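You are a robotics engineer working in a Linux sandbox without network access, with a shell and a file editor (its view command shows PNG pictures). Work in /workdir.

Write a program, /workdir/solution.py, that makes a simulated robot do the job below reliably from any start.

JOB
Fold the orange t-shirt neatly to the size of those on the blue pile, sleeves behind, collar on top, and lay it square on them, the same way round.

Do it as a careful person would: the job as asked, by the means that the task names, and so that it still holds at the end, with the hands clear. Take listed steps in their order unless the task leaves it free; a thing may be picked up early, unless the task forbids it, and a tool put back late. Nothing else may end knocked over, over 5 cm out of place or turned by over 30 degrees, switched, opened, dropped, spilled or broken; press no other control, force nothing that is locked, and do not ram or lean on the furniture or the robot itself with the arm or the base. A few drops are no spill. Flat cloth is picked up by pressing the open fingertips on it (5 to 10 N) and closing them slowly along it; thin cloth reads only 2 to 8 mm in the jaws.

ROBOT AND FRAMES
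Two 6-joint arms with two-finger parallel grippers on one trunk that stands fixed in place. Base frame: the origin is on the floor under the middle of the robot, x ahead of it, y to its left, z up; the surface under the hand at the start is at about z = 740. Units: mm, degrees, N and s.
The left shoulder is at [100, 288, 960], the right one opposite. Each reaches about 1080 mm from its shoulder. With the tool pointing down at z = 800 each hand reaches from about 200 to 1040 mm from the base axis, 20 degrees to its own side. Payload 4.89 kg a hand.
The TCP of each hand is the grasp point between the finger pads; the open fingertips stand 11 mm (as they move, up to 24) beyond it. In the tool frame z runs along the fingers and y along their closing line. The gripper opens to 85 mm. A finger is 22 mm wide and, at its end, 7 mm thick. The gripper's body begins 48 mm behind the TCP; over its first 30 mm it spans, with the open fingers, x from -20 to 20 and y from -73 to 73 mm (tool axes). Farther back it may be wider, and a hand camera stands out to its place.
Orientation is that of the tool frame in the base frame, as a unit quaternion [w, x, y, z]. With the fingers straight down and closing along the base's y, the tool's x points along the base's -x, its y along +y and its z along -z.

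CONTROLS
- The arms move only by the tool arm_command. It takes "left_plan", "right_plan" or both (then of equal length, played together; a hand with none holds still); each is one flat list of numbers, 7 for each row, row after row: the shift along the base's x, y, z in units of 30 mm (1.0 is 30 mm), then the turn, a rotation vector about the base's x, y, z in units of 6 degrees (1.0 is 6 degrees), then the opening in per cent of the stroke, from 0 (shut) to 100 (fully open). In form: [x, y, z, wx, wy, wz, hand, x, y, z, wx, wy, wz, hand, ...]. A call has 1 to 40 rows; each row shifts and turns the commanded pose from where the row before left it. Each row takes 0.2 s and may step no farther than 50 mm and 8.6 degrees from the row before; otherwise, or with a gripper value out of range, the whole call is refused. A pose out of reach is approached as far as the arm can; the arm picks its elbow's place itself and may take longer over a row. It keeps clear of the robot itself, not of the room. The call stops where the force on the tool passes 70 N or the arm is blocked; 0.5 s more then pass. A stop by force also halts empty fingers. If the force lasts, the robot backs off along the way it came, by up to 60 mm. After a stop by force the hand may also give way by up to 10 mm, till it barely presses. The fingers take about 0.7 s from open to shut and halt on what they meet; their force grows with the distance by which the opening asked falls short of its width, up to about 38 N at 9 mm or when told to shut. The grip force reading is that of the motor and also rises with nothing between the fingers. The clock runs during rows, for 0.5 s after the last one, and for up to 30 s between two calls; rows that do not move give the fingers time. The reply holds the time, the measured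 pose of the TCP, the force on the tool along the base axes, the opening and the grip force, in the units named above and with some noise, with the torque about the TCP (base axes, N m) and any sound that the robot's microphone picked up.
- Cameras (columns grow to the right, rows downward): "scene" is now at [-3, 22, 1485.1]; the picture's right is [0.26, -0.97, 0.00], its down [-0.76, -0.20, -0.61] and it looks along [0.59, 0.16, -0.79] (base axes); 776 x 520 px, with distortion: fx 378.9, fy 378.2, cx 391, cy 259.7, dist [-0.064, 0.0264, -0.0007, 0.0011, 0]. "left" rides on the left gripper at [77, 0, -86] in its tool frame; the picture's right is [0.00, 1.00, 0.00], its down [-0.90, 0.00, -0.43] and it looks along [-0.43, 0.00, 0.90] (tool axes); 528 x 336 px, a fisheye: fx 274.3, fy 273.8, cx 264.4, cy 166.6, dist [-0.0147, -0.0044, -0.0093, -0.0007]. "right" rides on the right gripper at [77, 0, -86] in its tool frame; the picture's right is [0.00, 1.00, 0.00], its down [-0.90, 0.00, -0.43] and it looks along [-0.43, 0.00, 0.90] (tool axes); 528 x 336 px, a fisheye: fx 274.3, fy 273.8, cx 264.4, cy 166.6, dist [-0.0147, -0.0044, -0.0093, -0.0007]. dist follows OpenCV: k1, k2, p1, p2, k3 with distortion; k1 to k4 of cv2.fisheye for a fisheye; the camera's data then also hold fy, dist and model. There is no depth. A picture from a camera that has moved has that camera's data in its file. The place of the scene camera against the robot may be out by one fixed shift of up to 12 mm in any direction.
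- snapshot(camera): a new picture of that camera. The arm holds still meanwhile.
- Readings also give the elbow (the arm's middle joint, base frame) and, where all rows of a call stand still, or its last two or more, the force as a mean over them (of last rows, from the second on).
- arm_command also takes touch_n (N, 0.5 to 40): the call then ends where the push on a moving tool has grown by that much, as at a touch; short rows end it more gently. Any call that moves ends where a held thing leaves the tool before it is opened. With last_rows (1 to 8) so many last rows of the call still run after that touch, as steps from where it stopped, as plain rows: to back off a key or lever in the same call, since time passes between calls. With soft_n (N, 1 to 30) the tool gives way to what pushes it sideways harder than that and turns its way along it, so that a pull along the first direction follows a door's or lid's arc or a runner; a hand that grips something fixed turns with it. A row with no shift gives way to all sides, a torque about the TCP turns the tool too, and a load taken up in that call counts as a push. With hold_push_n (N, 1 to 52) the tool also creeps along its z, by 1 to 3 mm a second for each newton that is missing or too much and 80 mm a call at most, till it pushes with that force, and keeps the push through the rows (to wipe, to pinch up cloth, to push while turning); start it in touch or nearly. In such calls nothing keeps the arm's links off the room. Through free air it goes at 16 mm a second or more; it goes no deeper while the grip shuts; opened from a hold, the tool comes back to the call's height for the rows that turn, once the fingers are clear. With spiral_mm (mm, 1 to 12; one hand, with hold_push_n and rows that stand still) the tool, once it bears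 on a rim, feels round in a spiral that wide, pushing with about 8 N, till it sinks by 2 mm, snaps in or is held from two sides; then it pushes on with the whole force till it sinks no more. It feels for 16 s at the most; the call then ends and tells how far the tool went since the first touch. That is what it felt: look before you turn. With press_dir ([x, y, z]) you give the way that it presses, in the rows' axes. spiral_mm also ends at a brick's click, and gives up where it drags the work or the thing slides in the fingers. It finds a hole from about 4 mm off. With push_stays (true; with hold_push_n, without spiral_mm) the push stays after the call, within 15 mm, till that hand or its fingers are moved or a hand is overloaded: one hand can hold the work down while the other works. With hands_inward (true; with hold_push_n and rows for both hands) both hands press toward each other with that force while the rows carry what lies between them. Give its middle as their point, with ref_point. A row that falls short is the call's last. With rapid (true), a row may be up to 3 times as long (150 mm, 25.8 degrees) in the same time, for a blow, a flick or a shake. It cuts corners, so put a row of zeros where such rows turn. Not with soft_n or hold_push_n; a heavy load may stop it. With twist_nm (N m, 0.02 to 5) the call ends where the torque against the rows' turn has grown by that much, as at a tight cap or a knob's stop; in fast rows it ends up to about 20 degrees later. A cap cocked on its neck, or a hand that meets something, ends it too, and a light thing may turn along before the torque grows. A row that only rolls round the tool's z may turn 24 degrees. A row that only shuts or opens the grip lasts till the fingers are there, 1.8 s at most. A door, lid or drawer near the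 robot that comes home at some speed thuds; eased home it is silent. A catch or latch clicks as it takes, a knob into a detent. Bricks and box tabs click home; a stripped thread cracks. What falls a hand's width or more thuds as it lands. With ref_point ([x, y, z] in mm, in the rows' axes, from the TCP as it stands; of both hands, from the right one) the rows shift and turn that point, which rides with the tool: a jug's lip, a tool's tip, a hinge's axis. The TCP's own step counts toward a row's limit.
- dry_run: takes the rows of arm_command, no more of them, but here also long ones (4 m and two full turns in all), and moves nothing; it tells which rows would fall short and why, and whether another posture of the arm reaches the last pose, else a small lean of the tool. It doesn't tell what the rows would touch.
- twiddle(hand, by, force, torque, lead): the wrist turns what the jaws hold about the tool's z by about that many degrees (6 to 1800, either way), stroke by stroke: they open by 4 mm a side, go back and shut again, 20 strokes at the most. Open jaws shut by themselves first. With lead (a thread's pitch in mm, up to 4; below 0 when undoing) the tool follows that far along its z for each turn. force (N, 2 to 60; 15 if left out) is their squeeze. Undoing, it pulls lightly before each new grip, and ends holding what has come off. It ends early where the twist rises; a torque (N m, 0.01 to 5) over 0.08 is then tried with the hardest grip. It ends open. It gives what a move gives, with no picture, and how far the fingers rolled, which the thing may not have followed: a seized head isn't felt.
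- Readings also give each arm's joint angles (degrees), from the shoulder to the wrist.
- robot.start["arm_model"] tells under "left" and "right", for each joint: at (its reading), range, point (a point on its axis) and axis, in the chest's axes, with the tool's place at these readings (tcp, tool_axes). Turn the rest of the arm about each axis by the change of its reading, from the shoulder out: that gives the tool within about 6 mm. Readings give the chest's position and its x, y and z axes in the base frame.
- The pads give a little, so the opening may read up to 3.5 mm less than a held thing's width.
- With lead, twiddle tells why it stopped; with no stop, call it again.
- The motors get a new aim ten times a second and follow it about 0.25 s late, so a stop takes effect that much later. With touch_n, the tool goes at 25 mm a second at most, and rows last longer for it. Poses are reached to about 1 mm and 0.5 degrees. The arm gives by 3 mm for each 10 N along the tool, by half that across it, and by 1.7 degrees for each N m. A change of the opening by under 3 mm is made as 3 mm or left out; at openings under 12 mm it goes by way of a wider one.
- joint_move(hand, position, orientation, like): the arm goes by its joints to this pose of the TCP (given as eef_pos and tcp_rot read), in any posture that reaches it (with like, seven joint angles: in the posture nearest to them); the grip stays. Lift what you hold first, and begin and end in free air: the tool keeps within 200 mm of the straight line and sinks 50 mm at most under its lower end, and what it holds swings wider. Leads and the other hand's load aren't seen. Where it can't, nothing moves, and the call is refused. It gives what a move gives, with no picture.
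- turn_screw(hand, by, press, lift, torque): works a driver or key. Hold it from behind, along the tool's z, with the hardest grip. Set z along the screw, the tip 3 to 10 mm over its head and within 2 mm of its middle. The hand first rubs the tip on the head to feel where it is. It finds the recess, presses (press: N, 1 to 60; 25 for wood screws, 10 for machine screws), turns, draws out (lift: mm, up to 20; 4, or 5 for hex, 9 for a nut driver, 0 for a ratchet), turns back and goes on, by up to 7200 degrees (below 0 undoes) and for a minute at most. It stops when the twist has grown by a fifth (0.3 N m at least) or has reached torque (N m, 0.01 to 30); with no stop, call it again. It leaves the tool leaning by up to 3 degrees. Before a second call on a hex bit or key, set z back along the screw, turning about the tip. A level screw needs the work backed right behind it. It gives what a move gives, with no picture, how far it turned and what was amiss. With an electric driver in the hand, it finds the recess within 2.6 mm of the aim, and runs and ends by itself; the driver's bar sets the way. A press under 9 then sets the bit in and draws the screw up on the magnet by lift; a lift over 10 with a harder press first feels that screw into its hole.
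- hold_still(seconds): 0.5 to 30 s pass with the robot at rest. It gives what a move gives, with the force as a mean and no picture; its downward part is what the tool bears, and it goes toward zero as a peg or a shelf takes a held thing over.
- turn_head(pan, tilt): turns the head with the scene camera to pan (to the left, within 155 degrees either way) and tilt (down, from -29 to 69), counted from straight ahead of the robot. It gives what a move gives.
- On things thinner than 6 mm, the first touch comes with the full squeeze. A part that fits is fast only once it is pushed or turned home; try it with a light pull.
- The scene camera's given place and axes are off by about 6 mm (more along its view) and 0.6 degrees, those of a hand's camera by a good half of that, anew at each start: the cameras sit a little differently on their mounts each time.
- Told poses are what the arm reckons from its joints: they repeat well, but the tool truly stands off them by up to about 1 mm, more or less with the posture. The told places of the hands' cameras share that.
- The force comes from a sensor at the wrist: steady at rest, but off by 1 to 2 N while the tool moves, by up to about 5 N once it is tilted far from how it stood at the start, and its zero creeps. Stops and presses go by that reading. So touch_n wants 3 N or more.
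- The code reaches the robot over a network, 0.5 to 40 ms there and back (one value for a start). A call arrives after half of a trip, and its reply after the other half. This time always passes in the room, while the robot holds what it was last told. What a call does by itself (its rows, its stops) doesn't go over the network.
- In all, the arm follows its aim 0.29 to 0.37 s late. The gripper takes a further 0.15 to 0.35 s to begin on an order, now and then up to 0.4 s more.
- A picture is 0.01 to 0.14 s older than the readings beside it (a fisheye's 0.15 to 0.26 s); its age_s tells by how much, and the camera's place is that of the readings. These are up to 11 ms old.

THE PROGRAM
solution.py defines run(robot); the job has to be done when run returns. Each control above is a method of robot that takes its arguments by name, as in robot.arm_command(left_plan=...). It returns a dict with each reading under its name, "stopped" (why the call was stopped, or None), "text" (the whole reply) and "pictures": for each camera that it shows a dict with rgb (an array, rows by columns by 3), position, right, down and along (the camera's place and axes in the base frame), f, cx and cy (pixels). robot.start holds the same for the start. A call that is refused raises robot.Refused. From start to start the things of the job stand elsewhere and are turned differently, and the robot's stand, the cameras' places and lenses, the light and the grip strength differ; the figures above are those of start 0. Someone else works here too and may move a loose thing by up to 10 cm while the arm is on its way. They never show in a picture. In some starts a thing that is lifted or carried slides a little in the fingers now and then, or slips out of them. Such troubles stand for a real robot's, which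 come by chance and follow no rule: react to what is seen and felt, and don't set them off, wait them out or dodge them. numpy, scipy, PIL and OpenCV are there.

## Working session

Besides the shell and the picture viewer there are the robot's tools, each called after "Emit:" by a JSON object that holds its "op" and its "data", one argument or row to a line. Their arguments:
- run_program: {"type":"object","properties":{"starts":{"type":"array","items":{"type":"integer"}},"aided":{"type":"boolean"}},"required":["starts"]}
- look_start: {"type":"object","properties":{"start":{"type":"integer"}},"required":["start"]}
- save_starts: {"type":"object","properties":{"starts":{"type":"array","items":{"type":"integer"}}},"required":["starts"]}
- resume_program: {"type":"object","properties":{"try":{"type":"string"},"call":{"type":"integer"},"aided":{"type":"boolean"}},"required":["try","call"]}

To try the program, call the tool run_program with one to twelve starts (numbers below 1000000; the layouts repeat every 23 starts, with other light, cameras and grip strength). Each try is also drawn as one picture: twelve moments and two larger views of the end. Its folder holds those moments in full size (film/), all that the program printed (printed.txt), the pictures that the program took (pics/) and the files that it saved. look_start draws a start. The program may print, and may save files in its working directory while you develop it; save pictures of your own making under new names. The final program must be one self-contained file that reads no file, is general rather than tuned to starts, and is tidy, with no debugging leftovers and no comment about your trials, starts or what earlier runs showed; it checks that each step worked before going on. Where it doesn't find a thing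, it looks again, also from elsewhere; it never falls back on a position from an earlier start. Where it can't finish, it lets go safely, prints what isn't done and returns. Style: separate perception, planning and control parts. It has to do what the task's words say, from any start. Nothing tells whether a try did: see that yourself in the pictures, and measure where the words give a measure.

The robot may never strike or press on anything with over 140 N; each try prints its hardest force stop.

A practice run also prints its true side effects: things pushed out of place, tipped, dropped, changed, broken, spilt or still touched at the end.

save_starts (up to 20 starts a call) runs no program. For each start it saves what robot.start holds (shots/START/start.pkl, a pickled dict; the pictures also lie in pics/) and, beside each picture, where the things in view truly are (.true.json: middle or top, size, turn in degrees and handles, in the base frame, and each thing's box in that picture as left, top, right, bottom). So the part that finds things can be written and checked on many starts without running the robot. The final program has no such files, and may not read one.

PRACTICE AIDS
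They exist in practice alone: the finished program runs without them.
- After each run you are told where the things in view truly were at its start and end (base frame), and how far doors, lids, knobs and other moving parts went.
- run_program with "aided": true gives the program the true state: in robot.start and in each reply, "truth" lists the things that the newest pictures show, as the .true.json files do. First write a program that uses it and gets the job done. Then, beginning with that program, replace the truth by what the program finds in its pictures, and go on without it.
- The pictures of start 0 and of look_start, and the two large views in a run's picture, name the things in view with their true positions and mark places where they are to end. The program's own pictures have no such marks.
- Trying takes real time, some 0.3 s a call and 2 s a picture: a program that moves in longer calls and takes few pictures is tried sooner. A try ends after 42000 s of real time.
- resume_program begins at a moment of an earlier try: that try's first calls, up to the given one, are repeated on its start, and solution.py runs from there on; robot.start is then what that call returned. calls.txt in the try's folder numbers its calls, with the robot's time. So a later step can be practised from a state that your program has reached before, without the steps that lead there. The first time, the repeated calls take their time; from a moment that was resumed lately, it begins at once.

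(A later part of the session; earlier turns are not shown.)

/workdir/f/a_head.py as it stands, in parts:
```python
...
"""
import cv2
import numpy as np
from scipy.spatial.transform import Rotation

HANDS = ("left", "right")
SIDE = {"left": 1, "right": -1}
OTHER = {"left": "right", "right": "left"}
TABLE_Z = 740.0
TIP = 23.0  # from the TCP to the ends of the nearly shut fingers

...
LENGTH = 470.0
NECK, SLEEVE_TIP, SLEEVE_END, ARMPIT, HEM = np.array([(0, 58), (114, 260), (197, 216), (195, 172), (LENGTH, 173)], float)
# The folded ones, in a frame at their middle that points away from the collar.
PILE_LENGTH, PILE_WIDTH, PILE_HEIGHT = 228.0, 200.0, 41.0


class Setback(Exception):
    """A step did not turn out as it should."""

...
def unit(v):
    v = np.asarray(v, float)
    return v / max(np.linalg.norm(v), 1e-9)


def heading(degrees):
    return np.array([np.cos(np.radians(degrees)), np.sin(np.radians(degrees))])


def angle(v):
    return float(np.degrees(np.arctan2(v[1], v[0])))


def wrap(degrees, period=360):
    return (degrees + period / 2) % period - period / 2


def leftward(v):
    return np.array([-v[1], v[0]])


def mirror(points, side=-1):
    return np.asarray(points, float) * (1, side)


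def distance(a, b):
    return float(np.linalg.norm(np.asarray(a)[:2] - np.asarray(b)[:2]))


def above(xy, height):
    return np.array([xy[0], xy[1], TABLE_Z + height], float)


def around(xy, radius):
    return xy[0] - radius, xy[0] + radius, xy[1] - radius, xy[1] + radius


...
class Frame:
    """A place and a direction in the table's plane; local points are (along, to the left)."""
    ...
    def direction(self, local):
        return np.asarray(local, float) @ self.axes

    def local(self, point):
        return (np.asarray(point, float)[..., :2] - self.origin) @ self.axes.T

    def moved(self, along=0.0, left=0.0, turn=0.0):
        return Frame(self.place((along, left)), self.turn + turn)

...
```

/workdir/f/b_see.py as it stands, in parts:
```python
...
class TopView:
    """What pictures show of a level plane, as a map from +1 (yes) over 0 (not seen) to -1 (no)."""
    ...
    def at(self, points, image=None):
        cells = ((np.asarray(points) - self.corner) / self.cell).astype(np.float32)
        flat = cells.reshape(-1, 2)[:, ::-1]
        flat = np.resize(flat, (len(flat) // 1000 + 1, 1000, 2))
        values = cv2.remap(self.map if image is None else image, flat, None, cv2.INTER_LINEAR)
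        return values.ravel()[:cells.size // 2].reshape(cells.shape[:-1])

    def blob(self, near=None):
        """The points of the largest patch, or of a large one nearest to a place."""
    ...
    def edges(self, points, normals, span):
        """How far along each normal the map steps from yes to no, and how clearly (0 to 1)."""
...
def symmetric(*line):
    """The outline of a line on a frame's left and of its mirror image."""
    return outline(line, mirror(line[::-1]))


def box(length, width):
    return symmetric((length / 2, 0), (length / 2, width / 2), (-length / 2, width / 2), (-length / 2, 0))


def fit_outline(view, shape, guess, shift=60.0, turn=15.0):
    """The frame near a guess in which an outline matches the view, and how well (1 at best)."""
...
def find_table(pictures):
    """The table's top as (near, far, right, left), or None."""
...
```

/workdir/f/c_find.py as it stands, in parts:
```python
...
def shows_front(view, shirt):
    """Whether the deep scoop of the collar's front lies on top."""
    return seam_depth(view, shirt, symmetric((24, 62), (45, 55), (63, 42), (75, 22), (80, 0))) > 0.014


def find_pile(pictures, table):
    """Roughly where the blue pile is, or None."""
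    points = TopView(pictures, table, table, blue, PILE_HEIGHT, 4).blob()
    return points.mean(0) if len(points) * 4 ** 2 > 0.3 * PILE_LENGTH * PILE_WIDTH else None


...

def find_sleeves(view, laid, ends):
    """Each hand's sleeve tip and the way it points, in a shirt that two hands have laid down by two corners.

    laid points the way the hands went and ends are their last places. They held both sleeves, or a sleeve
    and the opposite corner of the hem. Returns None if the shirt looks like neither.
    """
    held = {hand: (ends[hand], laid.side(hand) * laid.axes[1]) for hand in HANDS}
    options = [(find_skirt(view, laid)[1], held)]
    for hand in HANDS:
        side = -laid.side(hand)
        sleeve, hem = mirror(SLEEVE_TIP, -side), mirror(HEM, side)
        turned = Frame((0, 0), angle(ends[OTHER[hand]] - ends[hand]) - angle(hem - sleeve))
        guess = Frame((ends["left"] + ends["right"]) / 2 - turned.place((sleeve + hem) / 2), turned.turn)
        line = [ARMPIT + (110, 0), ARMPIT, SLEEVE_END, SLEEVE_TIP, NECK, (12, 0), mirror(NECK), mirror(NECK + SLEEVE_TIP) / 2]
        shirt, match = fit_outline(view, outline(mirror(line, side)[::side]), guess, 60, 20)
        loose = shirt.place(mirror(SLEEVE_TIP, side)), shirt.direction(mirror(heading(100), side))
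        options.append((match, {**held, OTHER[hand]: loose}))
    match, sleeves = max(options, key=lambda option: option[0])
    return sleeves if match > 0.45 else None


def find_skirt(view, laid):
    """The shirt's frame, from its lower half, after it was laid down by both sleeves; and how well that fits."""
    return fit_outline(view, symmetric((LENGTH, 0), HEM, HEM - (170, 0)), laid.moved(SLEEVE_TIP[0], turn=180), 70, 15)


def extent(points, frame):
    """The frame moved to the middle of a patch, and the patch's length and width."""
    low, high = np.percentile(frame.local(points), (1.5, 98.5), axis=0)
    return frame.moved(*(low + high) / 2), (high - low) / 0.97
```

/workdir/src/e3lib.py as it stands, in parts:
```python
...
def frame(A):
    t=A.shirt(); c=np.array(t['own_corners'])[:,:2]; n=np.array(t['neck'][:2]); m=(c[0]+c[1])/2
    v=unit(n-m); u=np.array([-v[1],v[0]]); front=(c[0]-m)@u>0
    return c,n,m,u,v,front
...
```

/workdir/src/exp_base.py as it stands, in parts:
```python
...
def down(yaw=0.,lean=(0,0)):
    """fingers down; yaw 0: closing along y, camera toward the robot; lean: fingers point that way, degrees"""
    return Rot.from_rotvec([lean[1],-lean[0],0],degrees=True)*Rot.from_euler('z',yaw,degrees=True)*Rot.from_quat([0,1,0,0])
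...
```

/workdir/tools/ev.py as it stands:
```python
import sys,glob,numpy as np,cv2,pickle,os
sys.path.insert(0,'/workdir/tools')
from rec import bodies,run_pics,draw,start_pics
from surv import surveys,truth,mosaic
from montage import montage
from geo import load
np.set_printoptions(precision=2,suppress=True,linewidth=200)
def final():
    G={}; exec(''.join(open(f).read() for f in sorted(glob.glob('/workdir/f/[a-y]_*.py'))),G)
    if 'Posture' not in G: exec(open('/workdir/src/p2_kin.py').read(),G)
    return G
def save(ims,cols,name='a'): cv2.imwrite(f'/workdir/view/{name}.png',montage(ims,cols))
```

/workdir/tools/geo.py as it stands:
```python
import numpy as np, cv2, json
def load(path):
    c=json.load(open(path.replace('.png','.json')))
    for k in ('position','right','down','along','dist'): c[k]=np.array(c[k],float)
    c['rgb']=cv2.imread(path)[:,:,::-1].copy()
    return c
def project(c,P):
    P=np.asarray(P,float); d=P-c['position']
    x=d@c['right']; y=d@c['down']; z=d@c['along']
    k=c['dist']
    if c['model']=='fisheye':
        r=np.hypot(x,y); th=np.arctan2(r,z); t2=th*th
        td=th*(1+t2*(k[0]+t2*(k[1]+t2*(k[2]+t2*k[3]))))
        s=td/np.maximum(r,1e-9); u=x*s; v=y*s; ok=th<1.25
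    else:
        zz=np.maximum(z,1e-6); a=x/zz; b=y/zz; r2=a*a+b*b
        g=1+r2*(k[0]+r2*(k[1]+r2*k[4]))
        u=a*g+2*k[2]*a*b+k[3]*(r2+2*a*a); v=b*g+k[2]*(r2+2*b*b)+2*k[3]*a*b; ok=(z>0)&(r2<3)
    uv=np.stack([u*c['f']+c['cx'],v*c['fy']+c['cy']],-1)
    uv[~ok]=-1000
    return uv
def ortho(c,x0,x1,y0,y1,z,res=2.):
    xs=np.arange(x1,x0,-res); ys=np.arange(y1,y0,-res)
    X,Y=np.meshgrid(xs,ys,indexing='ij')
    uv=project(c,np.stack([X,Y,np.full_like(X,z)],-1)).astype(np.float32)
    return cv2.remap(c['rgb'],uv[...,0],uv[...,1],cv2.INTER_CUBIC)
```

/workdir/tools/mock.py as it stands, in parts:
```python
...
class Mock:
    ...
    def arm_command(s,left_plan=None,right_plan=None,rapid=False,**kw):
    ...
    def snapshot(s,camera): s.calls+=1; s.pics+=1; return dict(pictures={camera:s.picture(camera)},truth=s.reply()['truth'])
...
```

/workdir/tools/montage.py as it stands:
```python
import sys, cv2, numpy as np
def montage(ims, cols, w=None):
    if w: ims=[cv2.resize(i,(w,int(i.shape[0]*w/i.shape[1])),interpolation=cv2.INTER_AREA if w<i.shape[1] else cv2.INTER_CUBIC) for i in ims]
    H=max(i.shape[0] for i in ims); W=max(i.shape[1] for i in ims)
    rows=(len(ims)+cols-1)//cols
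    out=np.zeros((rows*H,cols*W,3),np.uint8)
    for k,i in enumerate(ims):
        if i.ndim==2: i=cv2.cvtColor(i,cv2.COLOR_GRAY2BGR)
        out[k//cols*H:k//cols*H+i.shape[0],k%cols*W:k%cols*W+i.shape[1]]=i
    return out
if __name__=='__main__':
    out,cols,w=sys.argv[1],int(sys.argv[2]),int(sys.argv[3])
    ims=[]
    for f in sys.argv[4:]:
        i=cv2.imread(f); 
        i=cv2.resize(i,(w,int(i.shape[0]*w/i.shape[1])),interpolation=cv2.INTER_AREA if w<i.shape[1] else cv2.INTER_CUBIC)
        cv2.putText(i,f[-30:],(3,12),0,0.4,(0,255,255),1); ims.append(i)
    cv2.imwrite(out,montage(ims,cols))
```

View /workdir/view/a.png

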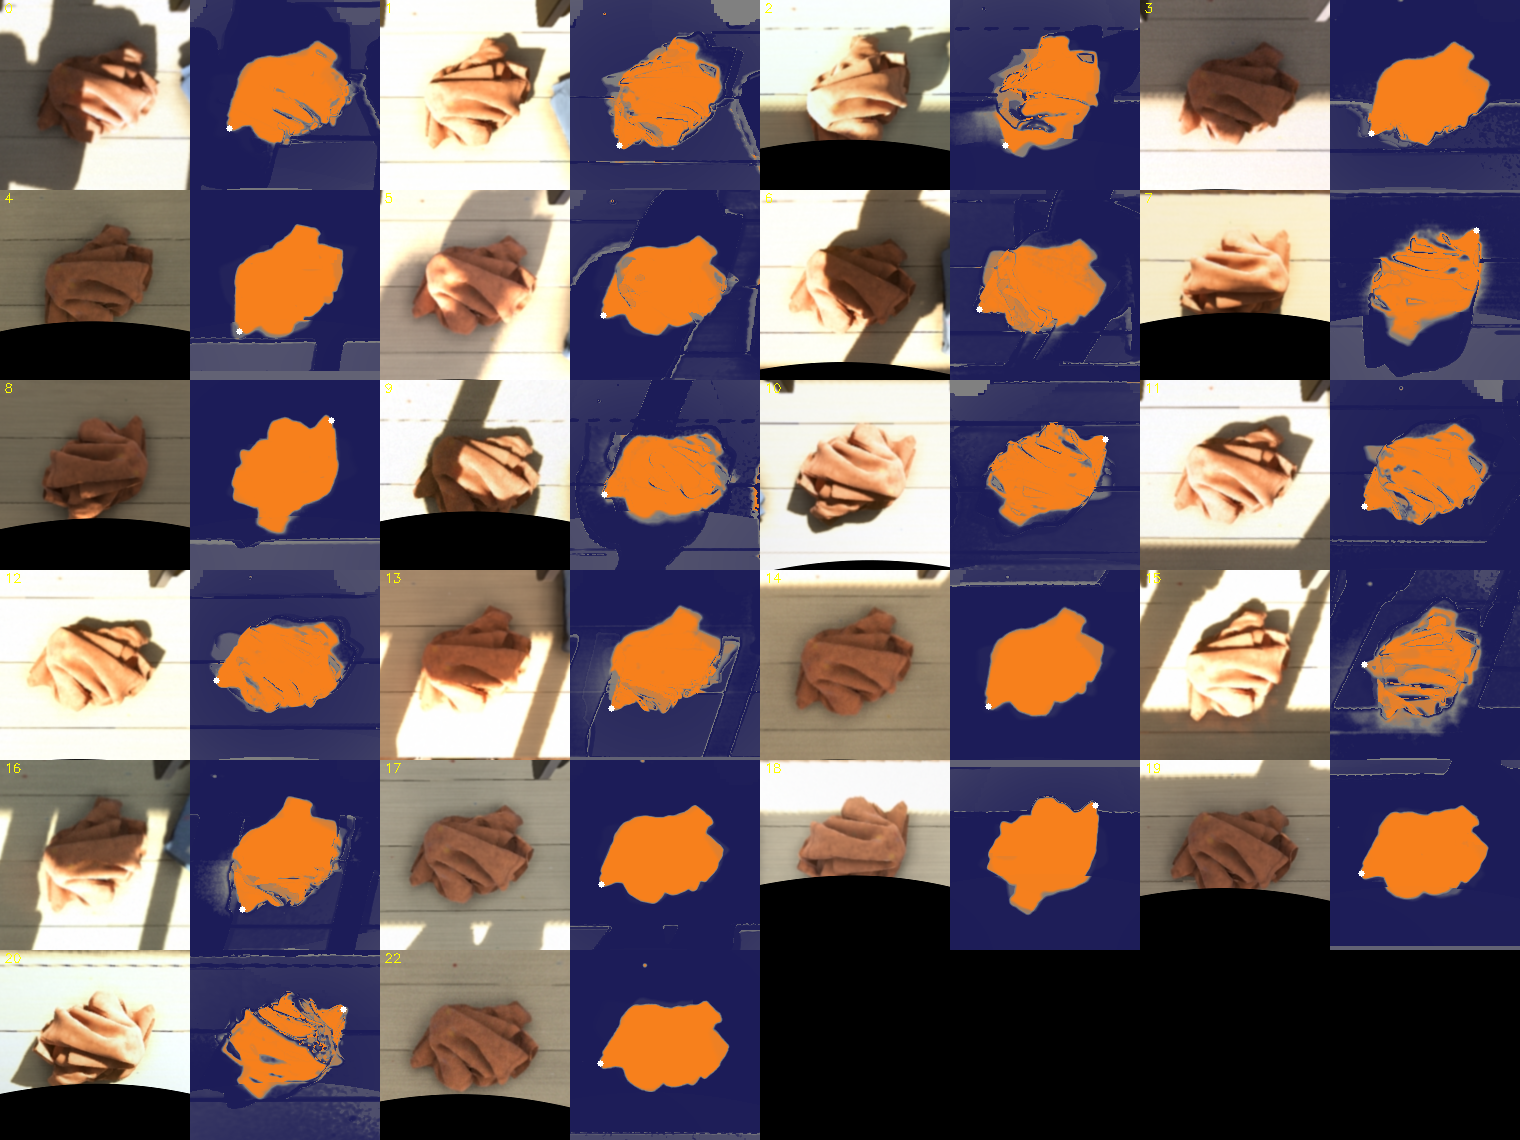

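```bash
cd /workdir; cat src/p3_shirt.py src/s1.py; cut -c1-170 runs/007_start13/printed.txt; python3 - <<'E'
import json
T=json.load(open('shots/4/pics/000_scene.true.json'))['things']
for t in T: print({k:v for k,v in t.items() if k in('name','centre','size','yaw','top_z')})
E
```

```text
# The t-shirt laid flat, in a frame between its neck points that points toward the hem.
LENGTH = 470.0
NECK, SLEEVE_TIP, SLEEVE_END, ARMPIT, HEM = np.array([(0, 58), (114, 260), (197, 216), (195, 171), (LENGTH, 170)], float)


def mirror(point, side=-1):
    return np.asarray(point, float) * (1, side)


def both_sides(*line):
    return [line, [mirror(point) for point in reversed(line)]]


SHOULDERS = outline(*both_sides(ARMPIT + (35, 0), ARMPIT, SLEEVE_END, SLEEVE_TIP, NECK, (10, 25), (12, 0)))
SKIRT = outline(*both_sides((LENGTH, 0), HEM, HEM - (170, 0)))

def run(robot):
    A = Logged(robot); A.rept(); pile = pile_frame(A); c = np.array(A.things['shirt']['centre'][:2])
    A.take(robot.turn_head(pan=0, tilt=45))
    A.move({h: look_pose(h, (620, 330 * SIDE[h]), 420) for h in HANDS}, 110, 22, settle=1)
    A.pictures('left', 'right', 'scene')
    h = 'left' if c[1] > pile.origin[1] else 'right'
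    A.move({h: look_pose(h, c + (0, 30 * SIDE[h]), 300), OTHER[h]: look_pose(OTHER[h], pile.origin - (0, 20 * SIDE[h]), 300)}, 110, 22, settle=1)
    A.pictures('left', 'right')
     truth [[513,-41,742],[581,-88,745],[582,-145,741],[533,28,741]] neck [691.0, -80.0, 749.0] top 828.0
#1 job t1.1 W2  | [674,208,997] F[0.1,-0.2,0.1] w85.3 | [602,-312,991] F[0.0,0.1,0.1] w85.3
#2 job t2.6 W5  | [626,-60,1040] F[-0.3,-0.6,0.3] w85.3 | [755,-385,1070] F[-0.3,0.1,0.6] w85.3
far [494.  38.] [533.0, 28.0, 741.0]
#6 job t4.2 W12  | [625,-59,1040] F[-0.4,-0.2,0.0] w85.3 | [499,-520,1080] F[0.2,0.6,-0.1] w85.3
#7 pinch t5.7 W15  | [515,29,825] F[0.3,-0.1,0.0] w40.3 | [500,-520,1080] F[0.2,0.0,0.3] w85.3
     tip [514.  28.] [ 5. -7.]
#9 pinch t7.0 W29  | [519,21,743] F[-0.4,-0.6,4.5] w40.3 | [500,-520,1080] F[0.4,0.0,0.1] w85.3
     press {'left': np.float64(4.5)}
#10 pinch t9.3 W82  | [520,21,745] F[-0.6,-0.5,10.3] w6.1 | [500,-520,1080] F[0.1,-0.2,0.1] w85.3
#12 job t12.2 W155  | [639,-99,1336] F[0.8,-0.1,-0.8] w5.8 | [500,-520,1080] F[0.4,0.2,0.3] w85.3
#13 job t18.1 W298  | [641,429,761] F[-0.3,-1.0,0.0] w5.8 | [674,-40,1070] F[-0.3,-0.5,0.6] w85.3
     truth [[694,240,741],[576,32,741],[647,28,742],[639,417,748]] neck [691.0, 183.0, 742.0] top 794.0
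#15 pinch t20.3 W360  | [641,429,761] F[-0.1,-0.7,0.2] w5.8 | [596,20,825] F[0.1,-0.1,0.8] w40.3
     tip [595.  21.] [-11.  14.]
#17 pinch t21.6 W399  | [641,429,761] F[0.0,-0.7,0.1] w5.8 | [585,36,744] F[-1.0,-1.4,7.4] w40.7
     press {'right': np.float64(6.6)}
#18 pinch t27.3 W570  | [641,429,761] F[-0.2,-1.1,0.2] w5.8 | [585,36,746] F[-1.4,2.3,9.5] w6.1
#20 hang t29.7 W636  | [860,335,1110] F[0.3,-2.0,-0.5] w5.8 | [859,-97,1106] F[0.4,1.8,-1.0] w5.0
   held 430 T 1.9
     truth [[826,136,896],[866,-103,1095],[848,-20,816],[857,324,1097]] neck [850.0, 251.0, 876.0] top 1130.0
#22 lay t33.2 W728  | [490,335,754] F[0.2,-1.7,0.2] w5.8 | [491,-94,754] F[1.1,0.8,1.3] w4.7
#23 release t35.3 W784  | [490,335,754] F[0.1,-1.0,0.3] w5.8 | [482,-103,864] F[-0.3,0.1,-0.6] w24.1
#24 look t37.2 W835  | [490,335,754] F[0.4,-1.2,0.5] w5.8 | [715,60,1140] F[0.4,-0.2,-0.7] w85.3
     truth [[677,125,742],[498,-87,750],[783,-15,746],[494,325,743]] neck [723.0, 256.0, 742.0] top 775.0
diag [727.3906218  253.05425015] -143.72438908863137 0.7211898565292358
c2 [789.32029479 -24.00299232] [783. -15.]
#27 pinch t39.2 W887  | [490,335,754] F[0.0,-1.1,-0.1] w5.8 | [779,-9,824] F[0.0,0.1,0.7] w31.3
     refine [787.  -7.] [1. 1.]
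#29 pinch t40.5 W921  | [490,335,754] F[-0.1,-1.2,0.1] w5.8 | [779,-7,742] F[0.5,0.1,1.1] w31.3
     press {'right': np.float64(0.4)}
#30 pinch t42.0 W961  | [490,335,754] F[0.3,-1.3,0.2] w5.8 | [779,-7,743] F[-0.9,0.0,5.2] w2.5
#32 hang t44.5 W1018  | [420,330,1150] F[-0.3,-1.4,-0.5] w5.8 | [420,-110,1148] F[0.6,0.3,-0.3] w2.5
#33 hang t45.4 W1034  | [420,342,1150] F[0.1,-1.0,-0.6] w5.8 | [420,-123,1150] F[-0.3,1.0,-0.6] w2.5
#34 hang t46.3 W1053  | [421,355,1150] F[-0.2,-2.9,-0.5] w5.8 | [420,-135,1150] F[0.0,2.3,-0.4] w2.5
   held 490 T 2.6
     truth [[424,331,861],[420,32,822],[420,-141,1152],[420,344,1138]] neck [439.0, 114.0, 1032.0] top 1171.0
#36 lay t50.0 W1139  | [829,355,754] F[-0.9,-2.8,-0.1] w5.8 | [830,-135,755] F[-0.4,1.8,0.1] w2.5
#37 release t52.0 W1166  | [838,364,865] F[-0.3,-0.2,-0.6] w23.8 | [839,-144,865] F[-0.1,-0.3,-0.4] w24.5
#38 look t54.1 W1170  | [645,246,1119] F[-1.1,-0.5,-0.1] w85.3 | [645,-25,1120] F[-0.9,0.0,0.3] w85.3
     truth [[545,350,750],[512,15,749],[842,-110,747],[824,348,747]] neck [733.0, 123.0, 742.0] top 770.0
skirt [992.7497313  127.53673894] 173.73640207573905 0.6994287967681885
#42 pinch t56.5 W1178  | [558,337,826] F[0.3,-0.5,-0.2] w31.0 | [524,16,825] F[0.5,-0.3,0.3] w31.7
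     refine [560. 346.] [3. 3.]
     refine [523.   8.] [ 1. -1.]
#45 pinch t57.8 W1189  | [563,341,743] F[-1.1,-0.1,3.9] w31.0 | [525,16,743] F[-0.9,-0.6,4.4] w31.7
     press {'left': np.float64(4.1), 'right': np.float64(4.1)}
#46 pinch t59.3 W1214  | [564,340,743] F[-0.9,-1.8,8.6] w2.9 | [525,17,743] F[-0.4,0.8,6.6] w2.5
#49 hang t61.8 W1258  | [398,255,1248] F[-0.3,-1.1,-1.0] w2.9 | [400,-55,1247] F[0.3,0.4,-0.4] w2.5
#50 hang t62.7 W1271  | [400,259,1250] F[0.1,-0.9,-0.6] w2.9 | [400,-58,1250] F[0.1,0.5,-0.4] w2.5
#51 hang t63.5 W1284  | [400,264,1249] F[-0.2,-0.8,0.0] w2.5 | [400,-64,1250] F[0.1,0.7,0.0] w2.5
#52 hang t64.4 W1295  | [401,268,1251] F[-0.4,-2.0,-0.5] w2.5 | [400,-68,1250] F[0.1,1.3,0.0] w2.5
   held 337 T 1.7
     truth [[393,268,1261],[387,-69,1258],[392,-74,882],[401,308,895]] neck [409.0, 102.0, 810.0] top 1262.0
#54 job t67.5 W1345  | [774,268,940] F[0.1,-1.6,-0.2] w2.9 | [775,-69,940] F[-0.2,0.8,-0.4] w2.5
     truth [[767,268,949],[762,-70,948],[577,-122,743],[606,320,741]] neck [471.0, 99.0, 742.0] top 951.0
#58 job t69.7 W1383  | [576,269,855] F[-0.3,-1.2,0.2] w2.9 | [575,-68,854] F[-0.3,0.8,0.9] w2.5
     truth [[572,269,866],[564,-69,866],[577,-122,743],[607,320,741]] neck [471.0, 99.0, 742.0] top 868.0
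shoulders [464.07083998 105.98050159] -3.4123957827691154 0.6200597286224365
#62 job t71.5 W1419  | [515,272,754] F[0.1,-1.5,-0.1] w2.5 | [496,-65,755] F[0.5,0.5,0.5] w2.5
#63 release t73.8 W1449  | [511,283,864] F[-0.1,-0.6,-0.6] w23.8 | [490,-76,864] F[0.2,-0.3,-0.4] w24.5
#64 look t75.3 W1452  | [619,234,1070] F[-0.2,-0.4,-0.1] w85.3 | [619,-36,1069] F[-0.5,-0.2,0.1] w85.3
     truth [[502,276,750],[484,-67,750],[577,-123,744],[607,321,741]] neck [466.0, 99.0, 742.0] top 767.0
half [458.36886592 113.49244206] -6.90533432116132 0.42591509222984314
#68 pinch t76.9 W1458  | [653,312,826] F[0.1,-0.9,0.2] w31.0 | [600,-126,826] F[-0.1,0.2,0.5] w31.7
     refine [658. 319.] [-5. -7.]
     refine [ 603. -134.] [-4.  9.]
#71 pinch t78.3 W1473  | [650,305,745] F[-1.7,0.6,7.7] w31.3 | [597,-117,743] F[0.6,-0.2,3.2] w31.7
     press {'left': np.float64(7.5), 'right': np.float64(2.7)}
#72 pinch t79.8 W1515  | [649,304,745] F[-1.6,-2.3,8.2] w3.2 | [597,-116,743] F[-0.4,1.6,6.8] w2.5
#75 fold_sleeve t81.8 W1568  | [617,121,753] F[0.2,-0.6,1.7] w2.9 | [597,-116,743] F[-0.5,1.1,6.5] w2.5
#77 release t84.1 W1621  | [637,72,863] F[0.1,-0.5,-0.6] w24.1 | [597,-116,743] F[-0.3,0.9,6.3] w2.5
#78 job t85.8 W1653  | [645,367,1069] F[-1.0,-0.8,-0.1] w85.3 | [597,-116,743] F[-1.6,0.3,7.8] w2.5
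#80 fold_sleeve t87.9 W1692  | [645,367,1069] F[-1.2,-0.7,0.1] w85.3 | [612,68,756] F[0.5,-0.3,0.5] w2.2
#82 release t90.2 W1721  | [645,367,1069] F[-1.0,-0.6,0.0] w85.3 | [619,77,867] F[0.0,0.2,-0.2] w24.1
#83 look t91.6 W1723  | [612,234,1020] F[-0.8,0.0,0.5] w85.3 | [612,-35,1020] F[-0.5,0.4,0.1] w85.3
     truth [[496,144,756],[489,-3,765],[585,61,766],[639,167,782]] neck [468.0, 105.0, 742.0] top 786.0
package [  16.66028253 -137.98138772] [254.31910175 107.46805713]
#87 pinch t93.3 W1729  | [686,181,825] F[-0.3,-0.8,-0.1] w46.4 | [663,-7,825] F[-0.1,-0.6,0.0] w46.4
     refine [688. 193.] [22. -2.]
     refine [662. -18.] [20. -2.]
#90 pinch t94.6 W1745  | [709,180,748] F[0.9,-0.6,0.3] w46.4 | [683,-10,748] F[0.8,-0.5,2.2] w46.4
     press {'left': np.float64(0.4), 'right': np.float64(2.2)}
#91 pinch t96.4 W1794  | [709,179,747] F[-0.8,-2.0,3.6] w6.5 | [684,-10,748] F[0.7,0.3,4.4] w3.2
#94 hang t99.2 W1852  | [862,-238,1047] F[1.5,0.2,-1.1] w6.5 | [855,-422,1047] F[-0.1,0.3,-0.6] w2.9
   held 183 T 0.0
     truth [[806,-277,841],[847,-456,885],[825,-469,859],[821,-337,886]] neck [842.0, -276.0, 797.0] top 1062.0
#98 carry t103.2 W1931  | [621,-230,804] F[2.4,0.4,6.1] w6.5 | [615,-412,801] F[1.2,0.8,0.0] w2.9
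     truth [[769,-258,785],[758,-416,783],[766,-447,741],[712,-313,783]] neck [824.0, -228.0, 779.0] top 821.0
#100 release t106.4 W1987  | [609,-230,911] F[1.1,0.1,-0.3] w24.5 | [602,-412,911] F[1.5,0.3,-1.1] w24.1
#101 look t108.3 W1996  | [609,-230,911] F[1.5,0.2,-0.4] w24.5 | [756,-325,1040] F[-0.2,-0.2,0.5] w85.3
     truth [[769,-258,783],[759,-418,783],[766,-447,741],[712,-313,782]] neck [825.0, -228.0, 779.0] top 829.0
{'name': 'orange t-shirt', 'centre': [778.0, -47.0, 770.0], 'top_z': 828.0}
{'name': 'folded t-shirt', 'centre': [853.0, -417.0, 771.0], 'size': [215.0, 244.0, 21.0], 'yaw': -111.0}
{'name': 'folded t-shirt', 'centre': [848.0, -421.0, 750.0], 'size': [215.0, 244.0, 21.0], 'yaw': -114.0}
```

```bash
cd /workdir; cut -c1-170 runs/012_start5/printed.txt; ls runs/012_start5; grep -h "^#" runs/*/printed.txt | grep -v "W[0-9]*  |" | cut -c1-200 | head -20
```

```text
half [360.78136968 161.87222706] 1.8604092027159986 0.5436567068099976
#3 pinch t78.1 W7  | [509,395,826] F[0.0,-0.4,0.2] w31.2 | [524,-61,825] F[-0.3,0.1,-0.1] w31.2
     refine [513. 403.] [-1. -3.]
     refine [528. -69.] [-2.  4.]
#6 pinch t79.6 W17  | [508,393,743] F[-0.9,-0.4,4.7] w31.2 | [522,-57,742] F[-0.5,0.3,2.2] w31.2
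     press {'left': np.float64(4.5), 'right': np.float64(2.3)}
#7 pinch t81.2 W34  | [508,392,743] F[-0.3,-1.1,6.6] w2.9 | [521,-56,743] F[-1.1,1.1,5.8] w3.3
#8 fold_side t83.7 W68  | [510,149,754] F[-0.1,0.6,1.4] w2.9 | [521,-56,743] F[-1.4,1.4,6.3] w3.3
#11 release t86.2 W102  | [535,104,863] F[0.1,-0.1,0.1] w23.5 | [521,-56,743] F[-1.1,0.7,6.0] w3.3
#12 sides t88.1 W129  | [506,466,1040] F[-0.5,0.3,-0.9] w85.1 | [522,-57,743] F[-1.2,0.2,7.1] w3.3
#13 fold_side t90.5 W154  | [506,466,1040] F[-0.2,0.3,-0.6] w85.1 | [509,184,760] F[0.0,-0.8,-0.5] w3.3
#16 release t92.9 W178  | [506,465,1040] F[-0.1,0.0,-0.4] w85.1 | [532,231,870] F[-0.1,0.2,-0.4] w24.0
#17 look t94.6 W180  | [516,301,1020] F[-0.8,0.2,-0.6] w85.1 | [516,31,1020] F[-0.5,0.4,-0.5] w85.1
     truth [[401,208,763],[431,84,758],[489,207,774],[485,139,753]] neck [376.0, 154.0, 742.0] top 780.0
package [  19.76773267 -101.27271992] [264.80146712 103.62452683]
#21 slide t96.5 W185  | [516,301,1020] F[-0.3,0.7,-0.6] w85.1 | [718,-275,889] F[-0.2,0.2,-0.2] w85.1
#22 slide t98.1 W187  | [516,301,1020] F[-0.6,0.2,-0.3] w85.1 | [714,-273,734] F[-0.1,0.4,-0.1] w85.1
#24 slide t99.6 W190  | [516,300,1020] F[-0.1,0.2,-0.3] w85.1 | [651,-257,734] F[1.3,-0.5,0.4] w85.1
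   pile [523.0, -221.0, 771.0] -106.0
#26 slide t101.2 W194  | [516,300,1020] F[-0.3,0.0,-0.5] w85.1 | [689,-267,888] F[-0.3,0.3,-0.5] w85.1
#27 look t102.5 W197  | [516,300,1020] F[-0.2,0.4,-0.6] w85.1 | [559,-222,1040] F[-0.3,-0.6,-1.0] w85.1
     truth [[401,208,763],[431,84,758],[489,207,774],[485,139,753]] neck [376.0, 154.0, 742.0] top 780.0
pile [ 523. -221.] -196.0
#30 pinch t104.7 W201  | [622,255,825] F[-0.6,0.3,-0.1] w36.1 | [627,90,825] F[-0.3,-0.3,0.1] w36.1
     refine [626. 254.] [-5. -4.]
     refine [631.  89.] [ 0. -6.]
#33 pinch t106.2 W213  | [617,250,748] F[-0.3,0.1,2.3] w36.1 | [628,83,747] F[0.6,-0.2,2.0] w36.1
     press {'left': np.float64(2.4), 'right': np.float64(1.9)}
#34 pinch t107.8 W239  | [617,250,748] F[-0.8,-0.3,6.8] w4.0 | [627,83,748] F[-2.3,0.0,7.2] w4.8
#37 flip t111.8 W380  | [697,-175,1049] F[-0.2,-1.2,0.5] w3.5 | [646,-353,1048] F[0.1,0.9,-0.5] w4.0
   held 185.01726998837967
     truth [[658,-201,833],[635,-315,852],[620,-259,891],[658,-260,907]] neck [666.0, -258.0, 800.0] top 1061.0
#41 flip t115.1 W530  | [444,-102,793] F[2.0,-2.1,4.4] w4.0 | [393,-280,793] F[1.8,0.4,2.9] w4.4
     truth [[618,-189,783],[588,-287,794],[521,-237,782],[532,-187,782]] neck [644.0, -250.0, 782.0] top 813.0
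#45 release t118.2 W597  | [404,-90,901] F[0.2,0.5,-0.1] w24.0 | [352,-267,901] F[0.1,0.3,0.2] w24.4
#46 run t120.0 W600  | [600,250,1000] F[0.1,-0.2,0.1] w24.0 | [352,-268,901] F[-0.1,0.2,-0.3] w24.4
#47 look t121.9 W603  | [600,250,1000] F[0.0,-0.2,0.1] w24.0 | [558,-221,1039] F[-0.4,-0.2,-0.6] w84.7
     truth [[618,-189,783],[589,-287,793],[521,-237,782],[532,-187,782]] neck [645.0, -251.0, 781.0] top 816.0
#50 profile t124.9 W610  | [586,-1,810] F[-2.0,-1.0,0.9] w85.1 | [558,-221,1040] F[-0.2,-0.3,-0.4] w84.7
#52 profile t126.1 W613  | [587,0,960] F[-1.9,-0.7,0.2] w85.1 | [558,-221,1040] F[-0.3,0.1,-0.6] w84.7
#53 slide t127.4 W615  | [587,0,960] F[-2.2,-0.4,0.0] w85.1 | [367,-176,889] F[0.1,0.6,0.8] w84.7
#54 slide t129.0 W617  | [587,1,960] F[-1.9,-0.7,0.3] w85.1 | [372,-178,737] F[0.4,0.2,1.1] w84.7
#56 slide t132.2 W657  | [587,1,960] F[-1.8,-1.3,0.4] w85.1 | [560,-231,739] F[-1.2,1.5,3.1] w85.1
   pile [676.0, -257.0, 771.0] -102.0
#58 slide t133.8 W665  | [587,0,960] F[-1.5,-1.0,0.6] w85.1 | [521,-220,886] F[0.0,0.1,0.3] w84.7
#59 look t135.3 W667  | [587,0,960] F[-2.0,-0.9,0.2] w85.1 | [722,-268,1040] F[-0.8,-0.2,-0.7] w84.7
     truth [[769,-219,783],[746,-319,793],[675,-273,782],[683,-222,782]] neck [800.0, -279.0, 781.0] top 816.0
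calls.txt
film
film.png
log.pkl
pics
printed.txt
solution.py
```

```bash
cd /workdir; python3 - <<'E'
s=open('f/a_head.py').read()
s=s.replace('''import cv2
import numpy as np
''','''from itertools import product

import cv2
import numpy as np
''')
s=s.replace('''PILE_LENGTH, PILE_WIDTH, PILE_HEIGHT = 228.0, 200.0, 41.0
''','''PILE_LENGTH, PILE_WIDTH, PILE_HEIGHT = 228.0, 200.0, 41.0
PILE_BULGE = 8.0  # their rounded sides stand out this far beyond their flat top
FOLD = 238.0  # where the shirt is folded across
CREASE = 86.0  # where its sides are folded in
''')
open('f/a_head.py','w').write(s)

s=open('f/c_find.py').read()
s=s.replace("return sleeves if match > 0.45 else None","return sleeves if match > 0.55 else None")
s=s.replace('''def find_sleeves(''','''def track_pile(pictures, pile):
    """The pile's frame, changed only if the pictures show clearly that it has been moved."""
    view = TopView(pictures, around(pile.origin, 300), None, blue, PILE_HEIGHT - 3, 2.5)
    (moved, new), (_, old) = (fit_outline(view, box(PILE_LENGTH, PILE_WIDTH), pile, *slack) for slack in ((112, 20), (7, 2.5)))
    return moved if new > max(old + 0.15, 0.45) else pile


def find_shirt(pictures, table):
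    """Points all over the orange shirt, or None."""
    points = TopView(pictures, table, table, orange, 6, 3).blob()
    return points if 12000 < len(points) * 3 ** 2 < 260000 else None


def find_sleeves(''')
s=s.replace('''def extent(''','''def find_shoulders(view, guess):
    """The shirt's frame, from its upper edge, while the hem is still held up; and how well that fits."""
    return fit_outline(view, symmetric(SLEEVE_TIP, NECK, (10, 25), (12, 0)), guess, 50, 10)


def find_halved(view, guess):
    """The shirt's frame after it was folded in half, its hem on its shoulders; and how well that fits."""
    sleeves = symmetric(ARMPIT + (35, 0), ARMPIT, SLEEVE_END, SLEEVE_TIP, 0.7 * SLEEVE_TIP + 0.3 * NECK)
    fold = symmetric((FOLD + 4, 0), (FOLD + 4, HEM[1] - 20))
    return fit_outline(view, (np.vstack([sleeves[0], fold[0][::3]]), np.vstack([sleeves[1], fold[1][::3]])), guess, 30, 8)


def extent(''')
open('f/c_find.py','w').write(s)
E
cat > f/d_plan.py <<'E'
# ---------------------------------------------------------------- Planning

def shoulder(hand):
    return np.array([60.0, 420.0 * SIDE[hand], 960.0])


def bearing(hand, xy):
    """The direction in which the arm reaches out to a place; as a yaw, the middle of the wrist's range."""
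    return angle(np.asarray(xy)[:2] - shoulder(hand)[:2]) + 12 * SIDE[hand]


def tool_down(yaw=0.0, lean=(0.0, 0.0)):
    """Fingers down. At yaw 0 they close along y, the camera toward the robot; they point along lean (degrees)."""
    return (Rotation.from_rotvec([lean[1], -lean[0], 0], degrees=True)
            * Rotation.from_euler("z", yaw, degrees=True) * Rotation.from_quat([0, 1, 0, 0]))


class Pose:
    """The fingertips' place, the tool's yaw and lean, and the opening in mm (None: as it is)."""

    def __init__(self, tip, yaw, lean=(0.0, 0.0), opening=None):
        self.tip, self.yaw, self.lean, self.opening = np.array(tip, float), float(yaw), np.array(lean, float), opening

    def rotation(self):
        return tool_down(self.yaw, self.lean)

    def but(self, shift=(0, 0, 0), **changes):
        return Pose(**{**vars(self), "tip": self.tip + shift, **changes})


class Posture:
    """Where an arm's links stand, elbow up, for a pose of its tool. Its stretch spans upper arm and forearm."""

    def __init__(self, hand, pose):
        self.tip, self.axes = pose.tip, pose.rotation().as_matrix()
        self.base, forward = shoulder(hand), self.axes[:, 2]
        self.wrist = self.tip - (242 + TIP) * forward
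        reach = self.wrist - self.base
        swing = angle(reach) + SIDE[hand] * np.degrees(np.arcsin(min(134 / np.hypot(*reach[:2]), 1)))
        out, across = np.append(heading(swing), 0), np.append(heading(swing + 90), 0)
        self.knuckle = self.wrist - 100 * unit(np.cross(forward, across))
        ahead, up = (self.knuckle - self.base) @ out, self.knuckle[2] - self.base[2]
        self.stretch = np.hypot(ahead, up)
        rise = np.arctan2(up, ahead) + np.arccos(np.clip((425 ** 2 + self.stretch ** 2 - 392 ** 2) / (850 * self.stretch), -1, 1))
        self.elbow = self.base + 425 * (np.cos(rise) * out + [0, 0, np.sin(rise)])
        self.forearm_end = self.base + ahead * out + [0, 0, up]
        self.inset = -138 * SIDE[hand] * across

    def on_tool(self, x, y, z):
        return self.tip + self.axes @ [x, y, z - TIP]

    def rods(self, opening):
        """The arm and its gripper as rods (end, end, radius)."""
        tool = self.on_tool
        rods = [(self.base + self.inset, self.elbow + self.inset, 70), (self.elbow + self.inset, self.elbow, 75),
                (self.elbow, self.forearm_end, 52), (self.forearm_end, self.knuckle, 55), (self.knuckle, self.wrist, 55),
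                (self.wrist, tool(0, 0, -140), 50), (tool(0, 0, -140), tool(0, 0, -75), 40), (tool(60, 0, -105), tool(85, 0, -100), 30)]
        for side in (1, -1):
            pad = side * (opening / 2 + 5)
            rods += [(tool(0, pad, TIP - 10 - opening / 8), tool(0, pad, -20), 14), (tool(0, pad + 8 * side, -25), tool(0, 55 * side, -65), 22)]
        return rods

    def feasible(self):
        """Whether the arm gets there, with its camera clear of the table."""
        return 232 < self.stretch < 803 and self.on_tool(85, 0, -100)[2] > TABLE_Z + 45


def within_reach(hand, pose):
    """The pose, leant outward or inward as far as the arm needs, and turned no farther than the wrist goes."""
    middle = bearing(hand, pose.tip)
    pose = pose.but(yaw=np.clip(pose.yaw, middle - 150, middle + 150))
    for _ in range(32):
        stretch = Posture(hand, pose).stretch
        if 240 < stretch < 790:
            break
        pose = pose.but(lean=pose.lean + heading(middle) * (3 if stretch > 500 else -3))
    return pose


def viewpoint(hand, xy, height):
    """A pose that has the hand's camera at that height over a place, or aimed at it from as near as it gets."""
    inward = unit(shoulder(hand)[:2] - xy)
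    for back in range(0, 600, 15):
        lean = np.degrees(np.arctan(-back * inward / height)) - (13, 0)
        camera = above(xy + back * inward - (15, 0), height)
        pose = Pose(camera - tool_down(0, lean).apply([77, 0, -86 - TIP]), 0, lean, 85.0)
        if Posture(hand, pose).stretch < 785:
            break
    return pose


def resting(hand):
    return Pose(above((520, 450 * SIDE[hand]), 320), 0)


def on_pile(pile, xy, margin=0.0):
    return (np.abs(pile.local(xy)) < np.array([PILE_LENGTH, PILE_WIDTH]) / 2 + PILE_BULGE + margin).all(-1)


class Grip:
    """A pinch: the fingertips come down around centre and close along across.

    outward is the side of the gripped cloth that faces away from the other hand once it hangs.
    """
    thickness = base = scoop = 0.0
    yaw, spins = None, (0,)

    def approach(self, hand):
        """The pose in which the open fingers just touch, with the least lean that the arm allows."""
        middle = bearing(hand, self.centre) if self.yaw is None else self.yaw
        choices = product(self.spins, range(-39, 40, 3), range(-12, 13, 3))
        for spin, sway, tilt in sorted(choices, key=lambda c: abs(c[0]) / 4 + abs(c[1]) + 2 * abs(c[2] - self.scoop)):
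            across = heading(angle(self.across) + spin)
            height = self.base + 2 + 0.2 * self.thickness + np.sin(np.radians(np.abs([sway, tilt]))) @ (11, self.opening / 2)
            pose = Pose(above(self.centre, height), middle + wrap(angle(across) + 90 - middle, 180),
                        sway * leftward(across) - tilt * across, self.opening)
            if Posture(hand, pose).feasible() and Posture(hand, pose.but((0, 0, 80))).feasible():
                return pose
        raise Setback("the cloth is out of the %s hand's reach" % hand)


class TipGrip(Grip):
    """A pinch around a tip of the cloth."""
    opening, spins = 40.0, range(-75, 91, 15)

    def __init__(self, tip, outward, base=0.0):
        self.outward, self.across, self.base = outward, leftward(outward), base
        self.centre = tip - 17 * outward

    @classmethod
    def farthest(cls, points, way, base=0.0):
        """The grip of the tip that lies farthest along a way."""
        depth = (points @ way).max() - points @ way
        tip = points[depth < 8].mean(0)
        near = points[(depth < 45) & (np.linalg.norm(points - tip, axis=1) < 70)]
        return cls(tip, unit(tip - near.mean(0) + 2 * way) if len(near) else way, base)

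    def aim(self, view):
        points = view.blob(self.centre)
        points = points[np.linalg.norm(points - self.centre, axis=1) < 60]
        if len(points) < 50 or ((points - self.centre) @ self.outward).max() > 55:
            raise Setback("the cloth's tip is not where it was")
        self.centre = self.farthest(points, self.outward).centre

    def deepen(self):
        pass


class EdgeGrip(Grip):
    """A pinch across an edge of the cloth: one finger comes down by gap beside it, the other by bite on it.

    across is that edge's normal. At a corner, end is the normal of the other edge, which is margin away.
    """

    def __init__(self, edge, across, end=None, margin=16.0, bite=24.0, gap=7.0, **more):
        self.edge, self.across, self.outward = edge, across, across
        self.end, self.margin, self.bite, self.gap = end, margin, bite, gap
        vars(self).update(more)

    @property
    def centre(self):
        return self.edge - self.across * (self.bite - self.gap) / 2

    @property
    def opening(self):
        return self.bite + self.gap

    def aim(self, view):
        def offset(point, normal):
            offsets, clear = view.edges(point + np.outer([-6, 0, 6], leftward(normal)), np.array([normal] * 3), 22)
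            return normal * np.median(offsets) * (np.median(clear) > 0.55)

        for _ in range(2):
            self.edge = self.edge + offset(self.edge, self.across)
            if self.end is not None:
                self.edge = self.edge + offset(self.edge - 0.8 * self.bite * self.across + self.margin * self.end, self.end)
        if view.at(self.edge - np.outer([10, 20, 30], self.across)).max() < -0.3:
            raise Setback("the cloth's edge is not where it was")

    def deepen(self):
        self.bite += 8


def choose_corner(points, hand, pile, hint):
    """The grip of a tip that stands out, on the hand's own side or near a hint, and off the pile if there is one."""
    middle = points.mean(0)
    offsets = points - middle
    score = np.linalg.norm(offsets, axis=1)
    score += 0.25 * SIDE[hand] * offsets[:, 1] if hint is None else -0.8 * np.linalg.norm(points - hint, axis=1)
    score -= 300 * on_pile(pile, points, 30) + 3 * np.maximum(np.linalg.norm(points - shoulder(hand)[:2], axis=1) - 990, 0)
    tip = points[score.argmax()]
    near = points[np.linalg.norm(points - tip, axis=1) < 60]
    return TipGrip.farthest(near, unit(tip - middle), PILE_HEIGHT * on_pile(pile, tip, 5))


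def pair(frame, yaws, along, height, span, lean=(0.0, 0.0)):
    """Poses of both hands, span apart across a frame."""
    return {hand: within_reach(hand, Pose(above(frame.place((along, frame.side(hand) * span / 2)), height), yaws[hand], lean))
            for hand in HANDS}


def together(poses):
    return {hand: [both[hand] for both in poses] for hand in HANDS}


class Layout:
    """Where the work is done: in a lane on the free side of the pile, which the lead hand works on."""

    def __init__(self, table, pile):
        self.table, self.pile = table, pile
        self.lead = "left" if pile.origin[1] < (table[2] + table[3]) / 2 else "right"
        self.other, self.free = OTHER[self.lead], SIDE[self.lead]
        self.pile_rim = pile.place(box(PILE_LENGTH + 2 * PILE_BULGE, PILE_WIDTH + 2 * PILE_BULGE)[0])
        self.y = self.free * max((self.free * self.pile_rim[:, 1]).max() + 285, 0)
        self.x = max(table[0] + 30, 425)
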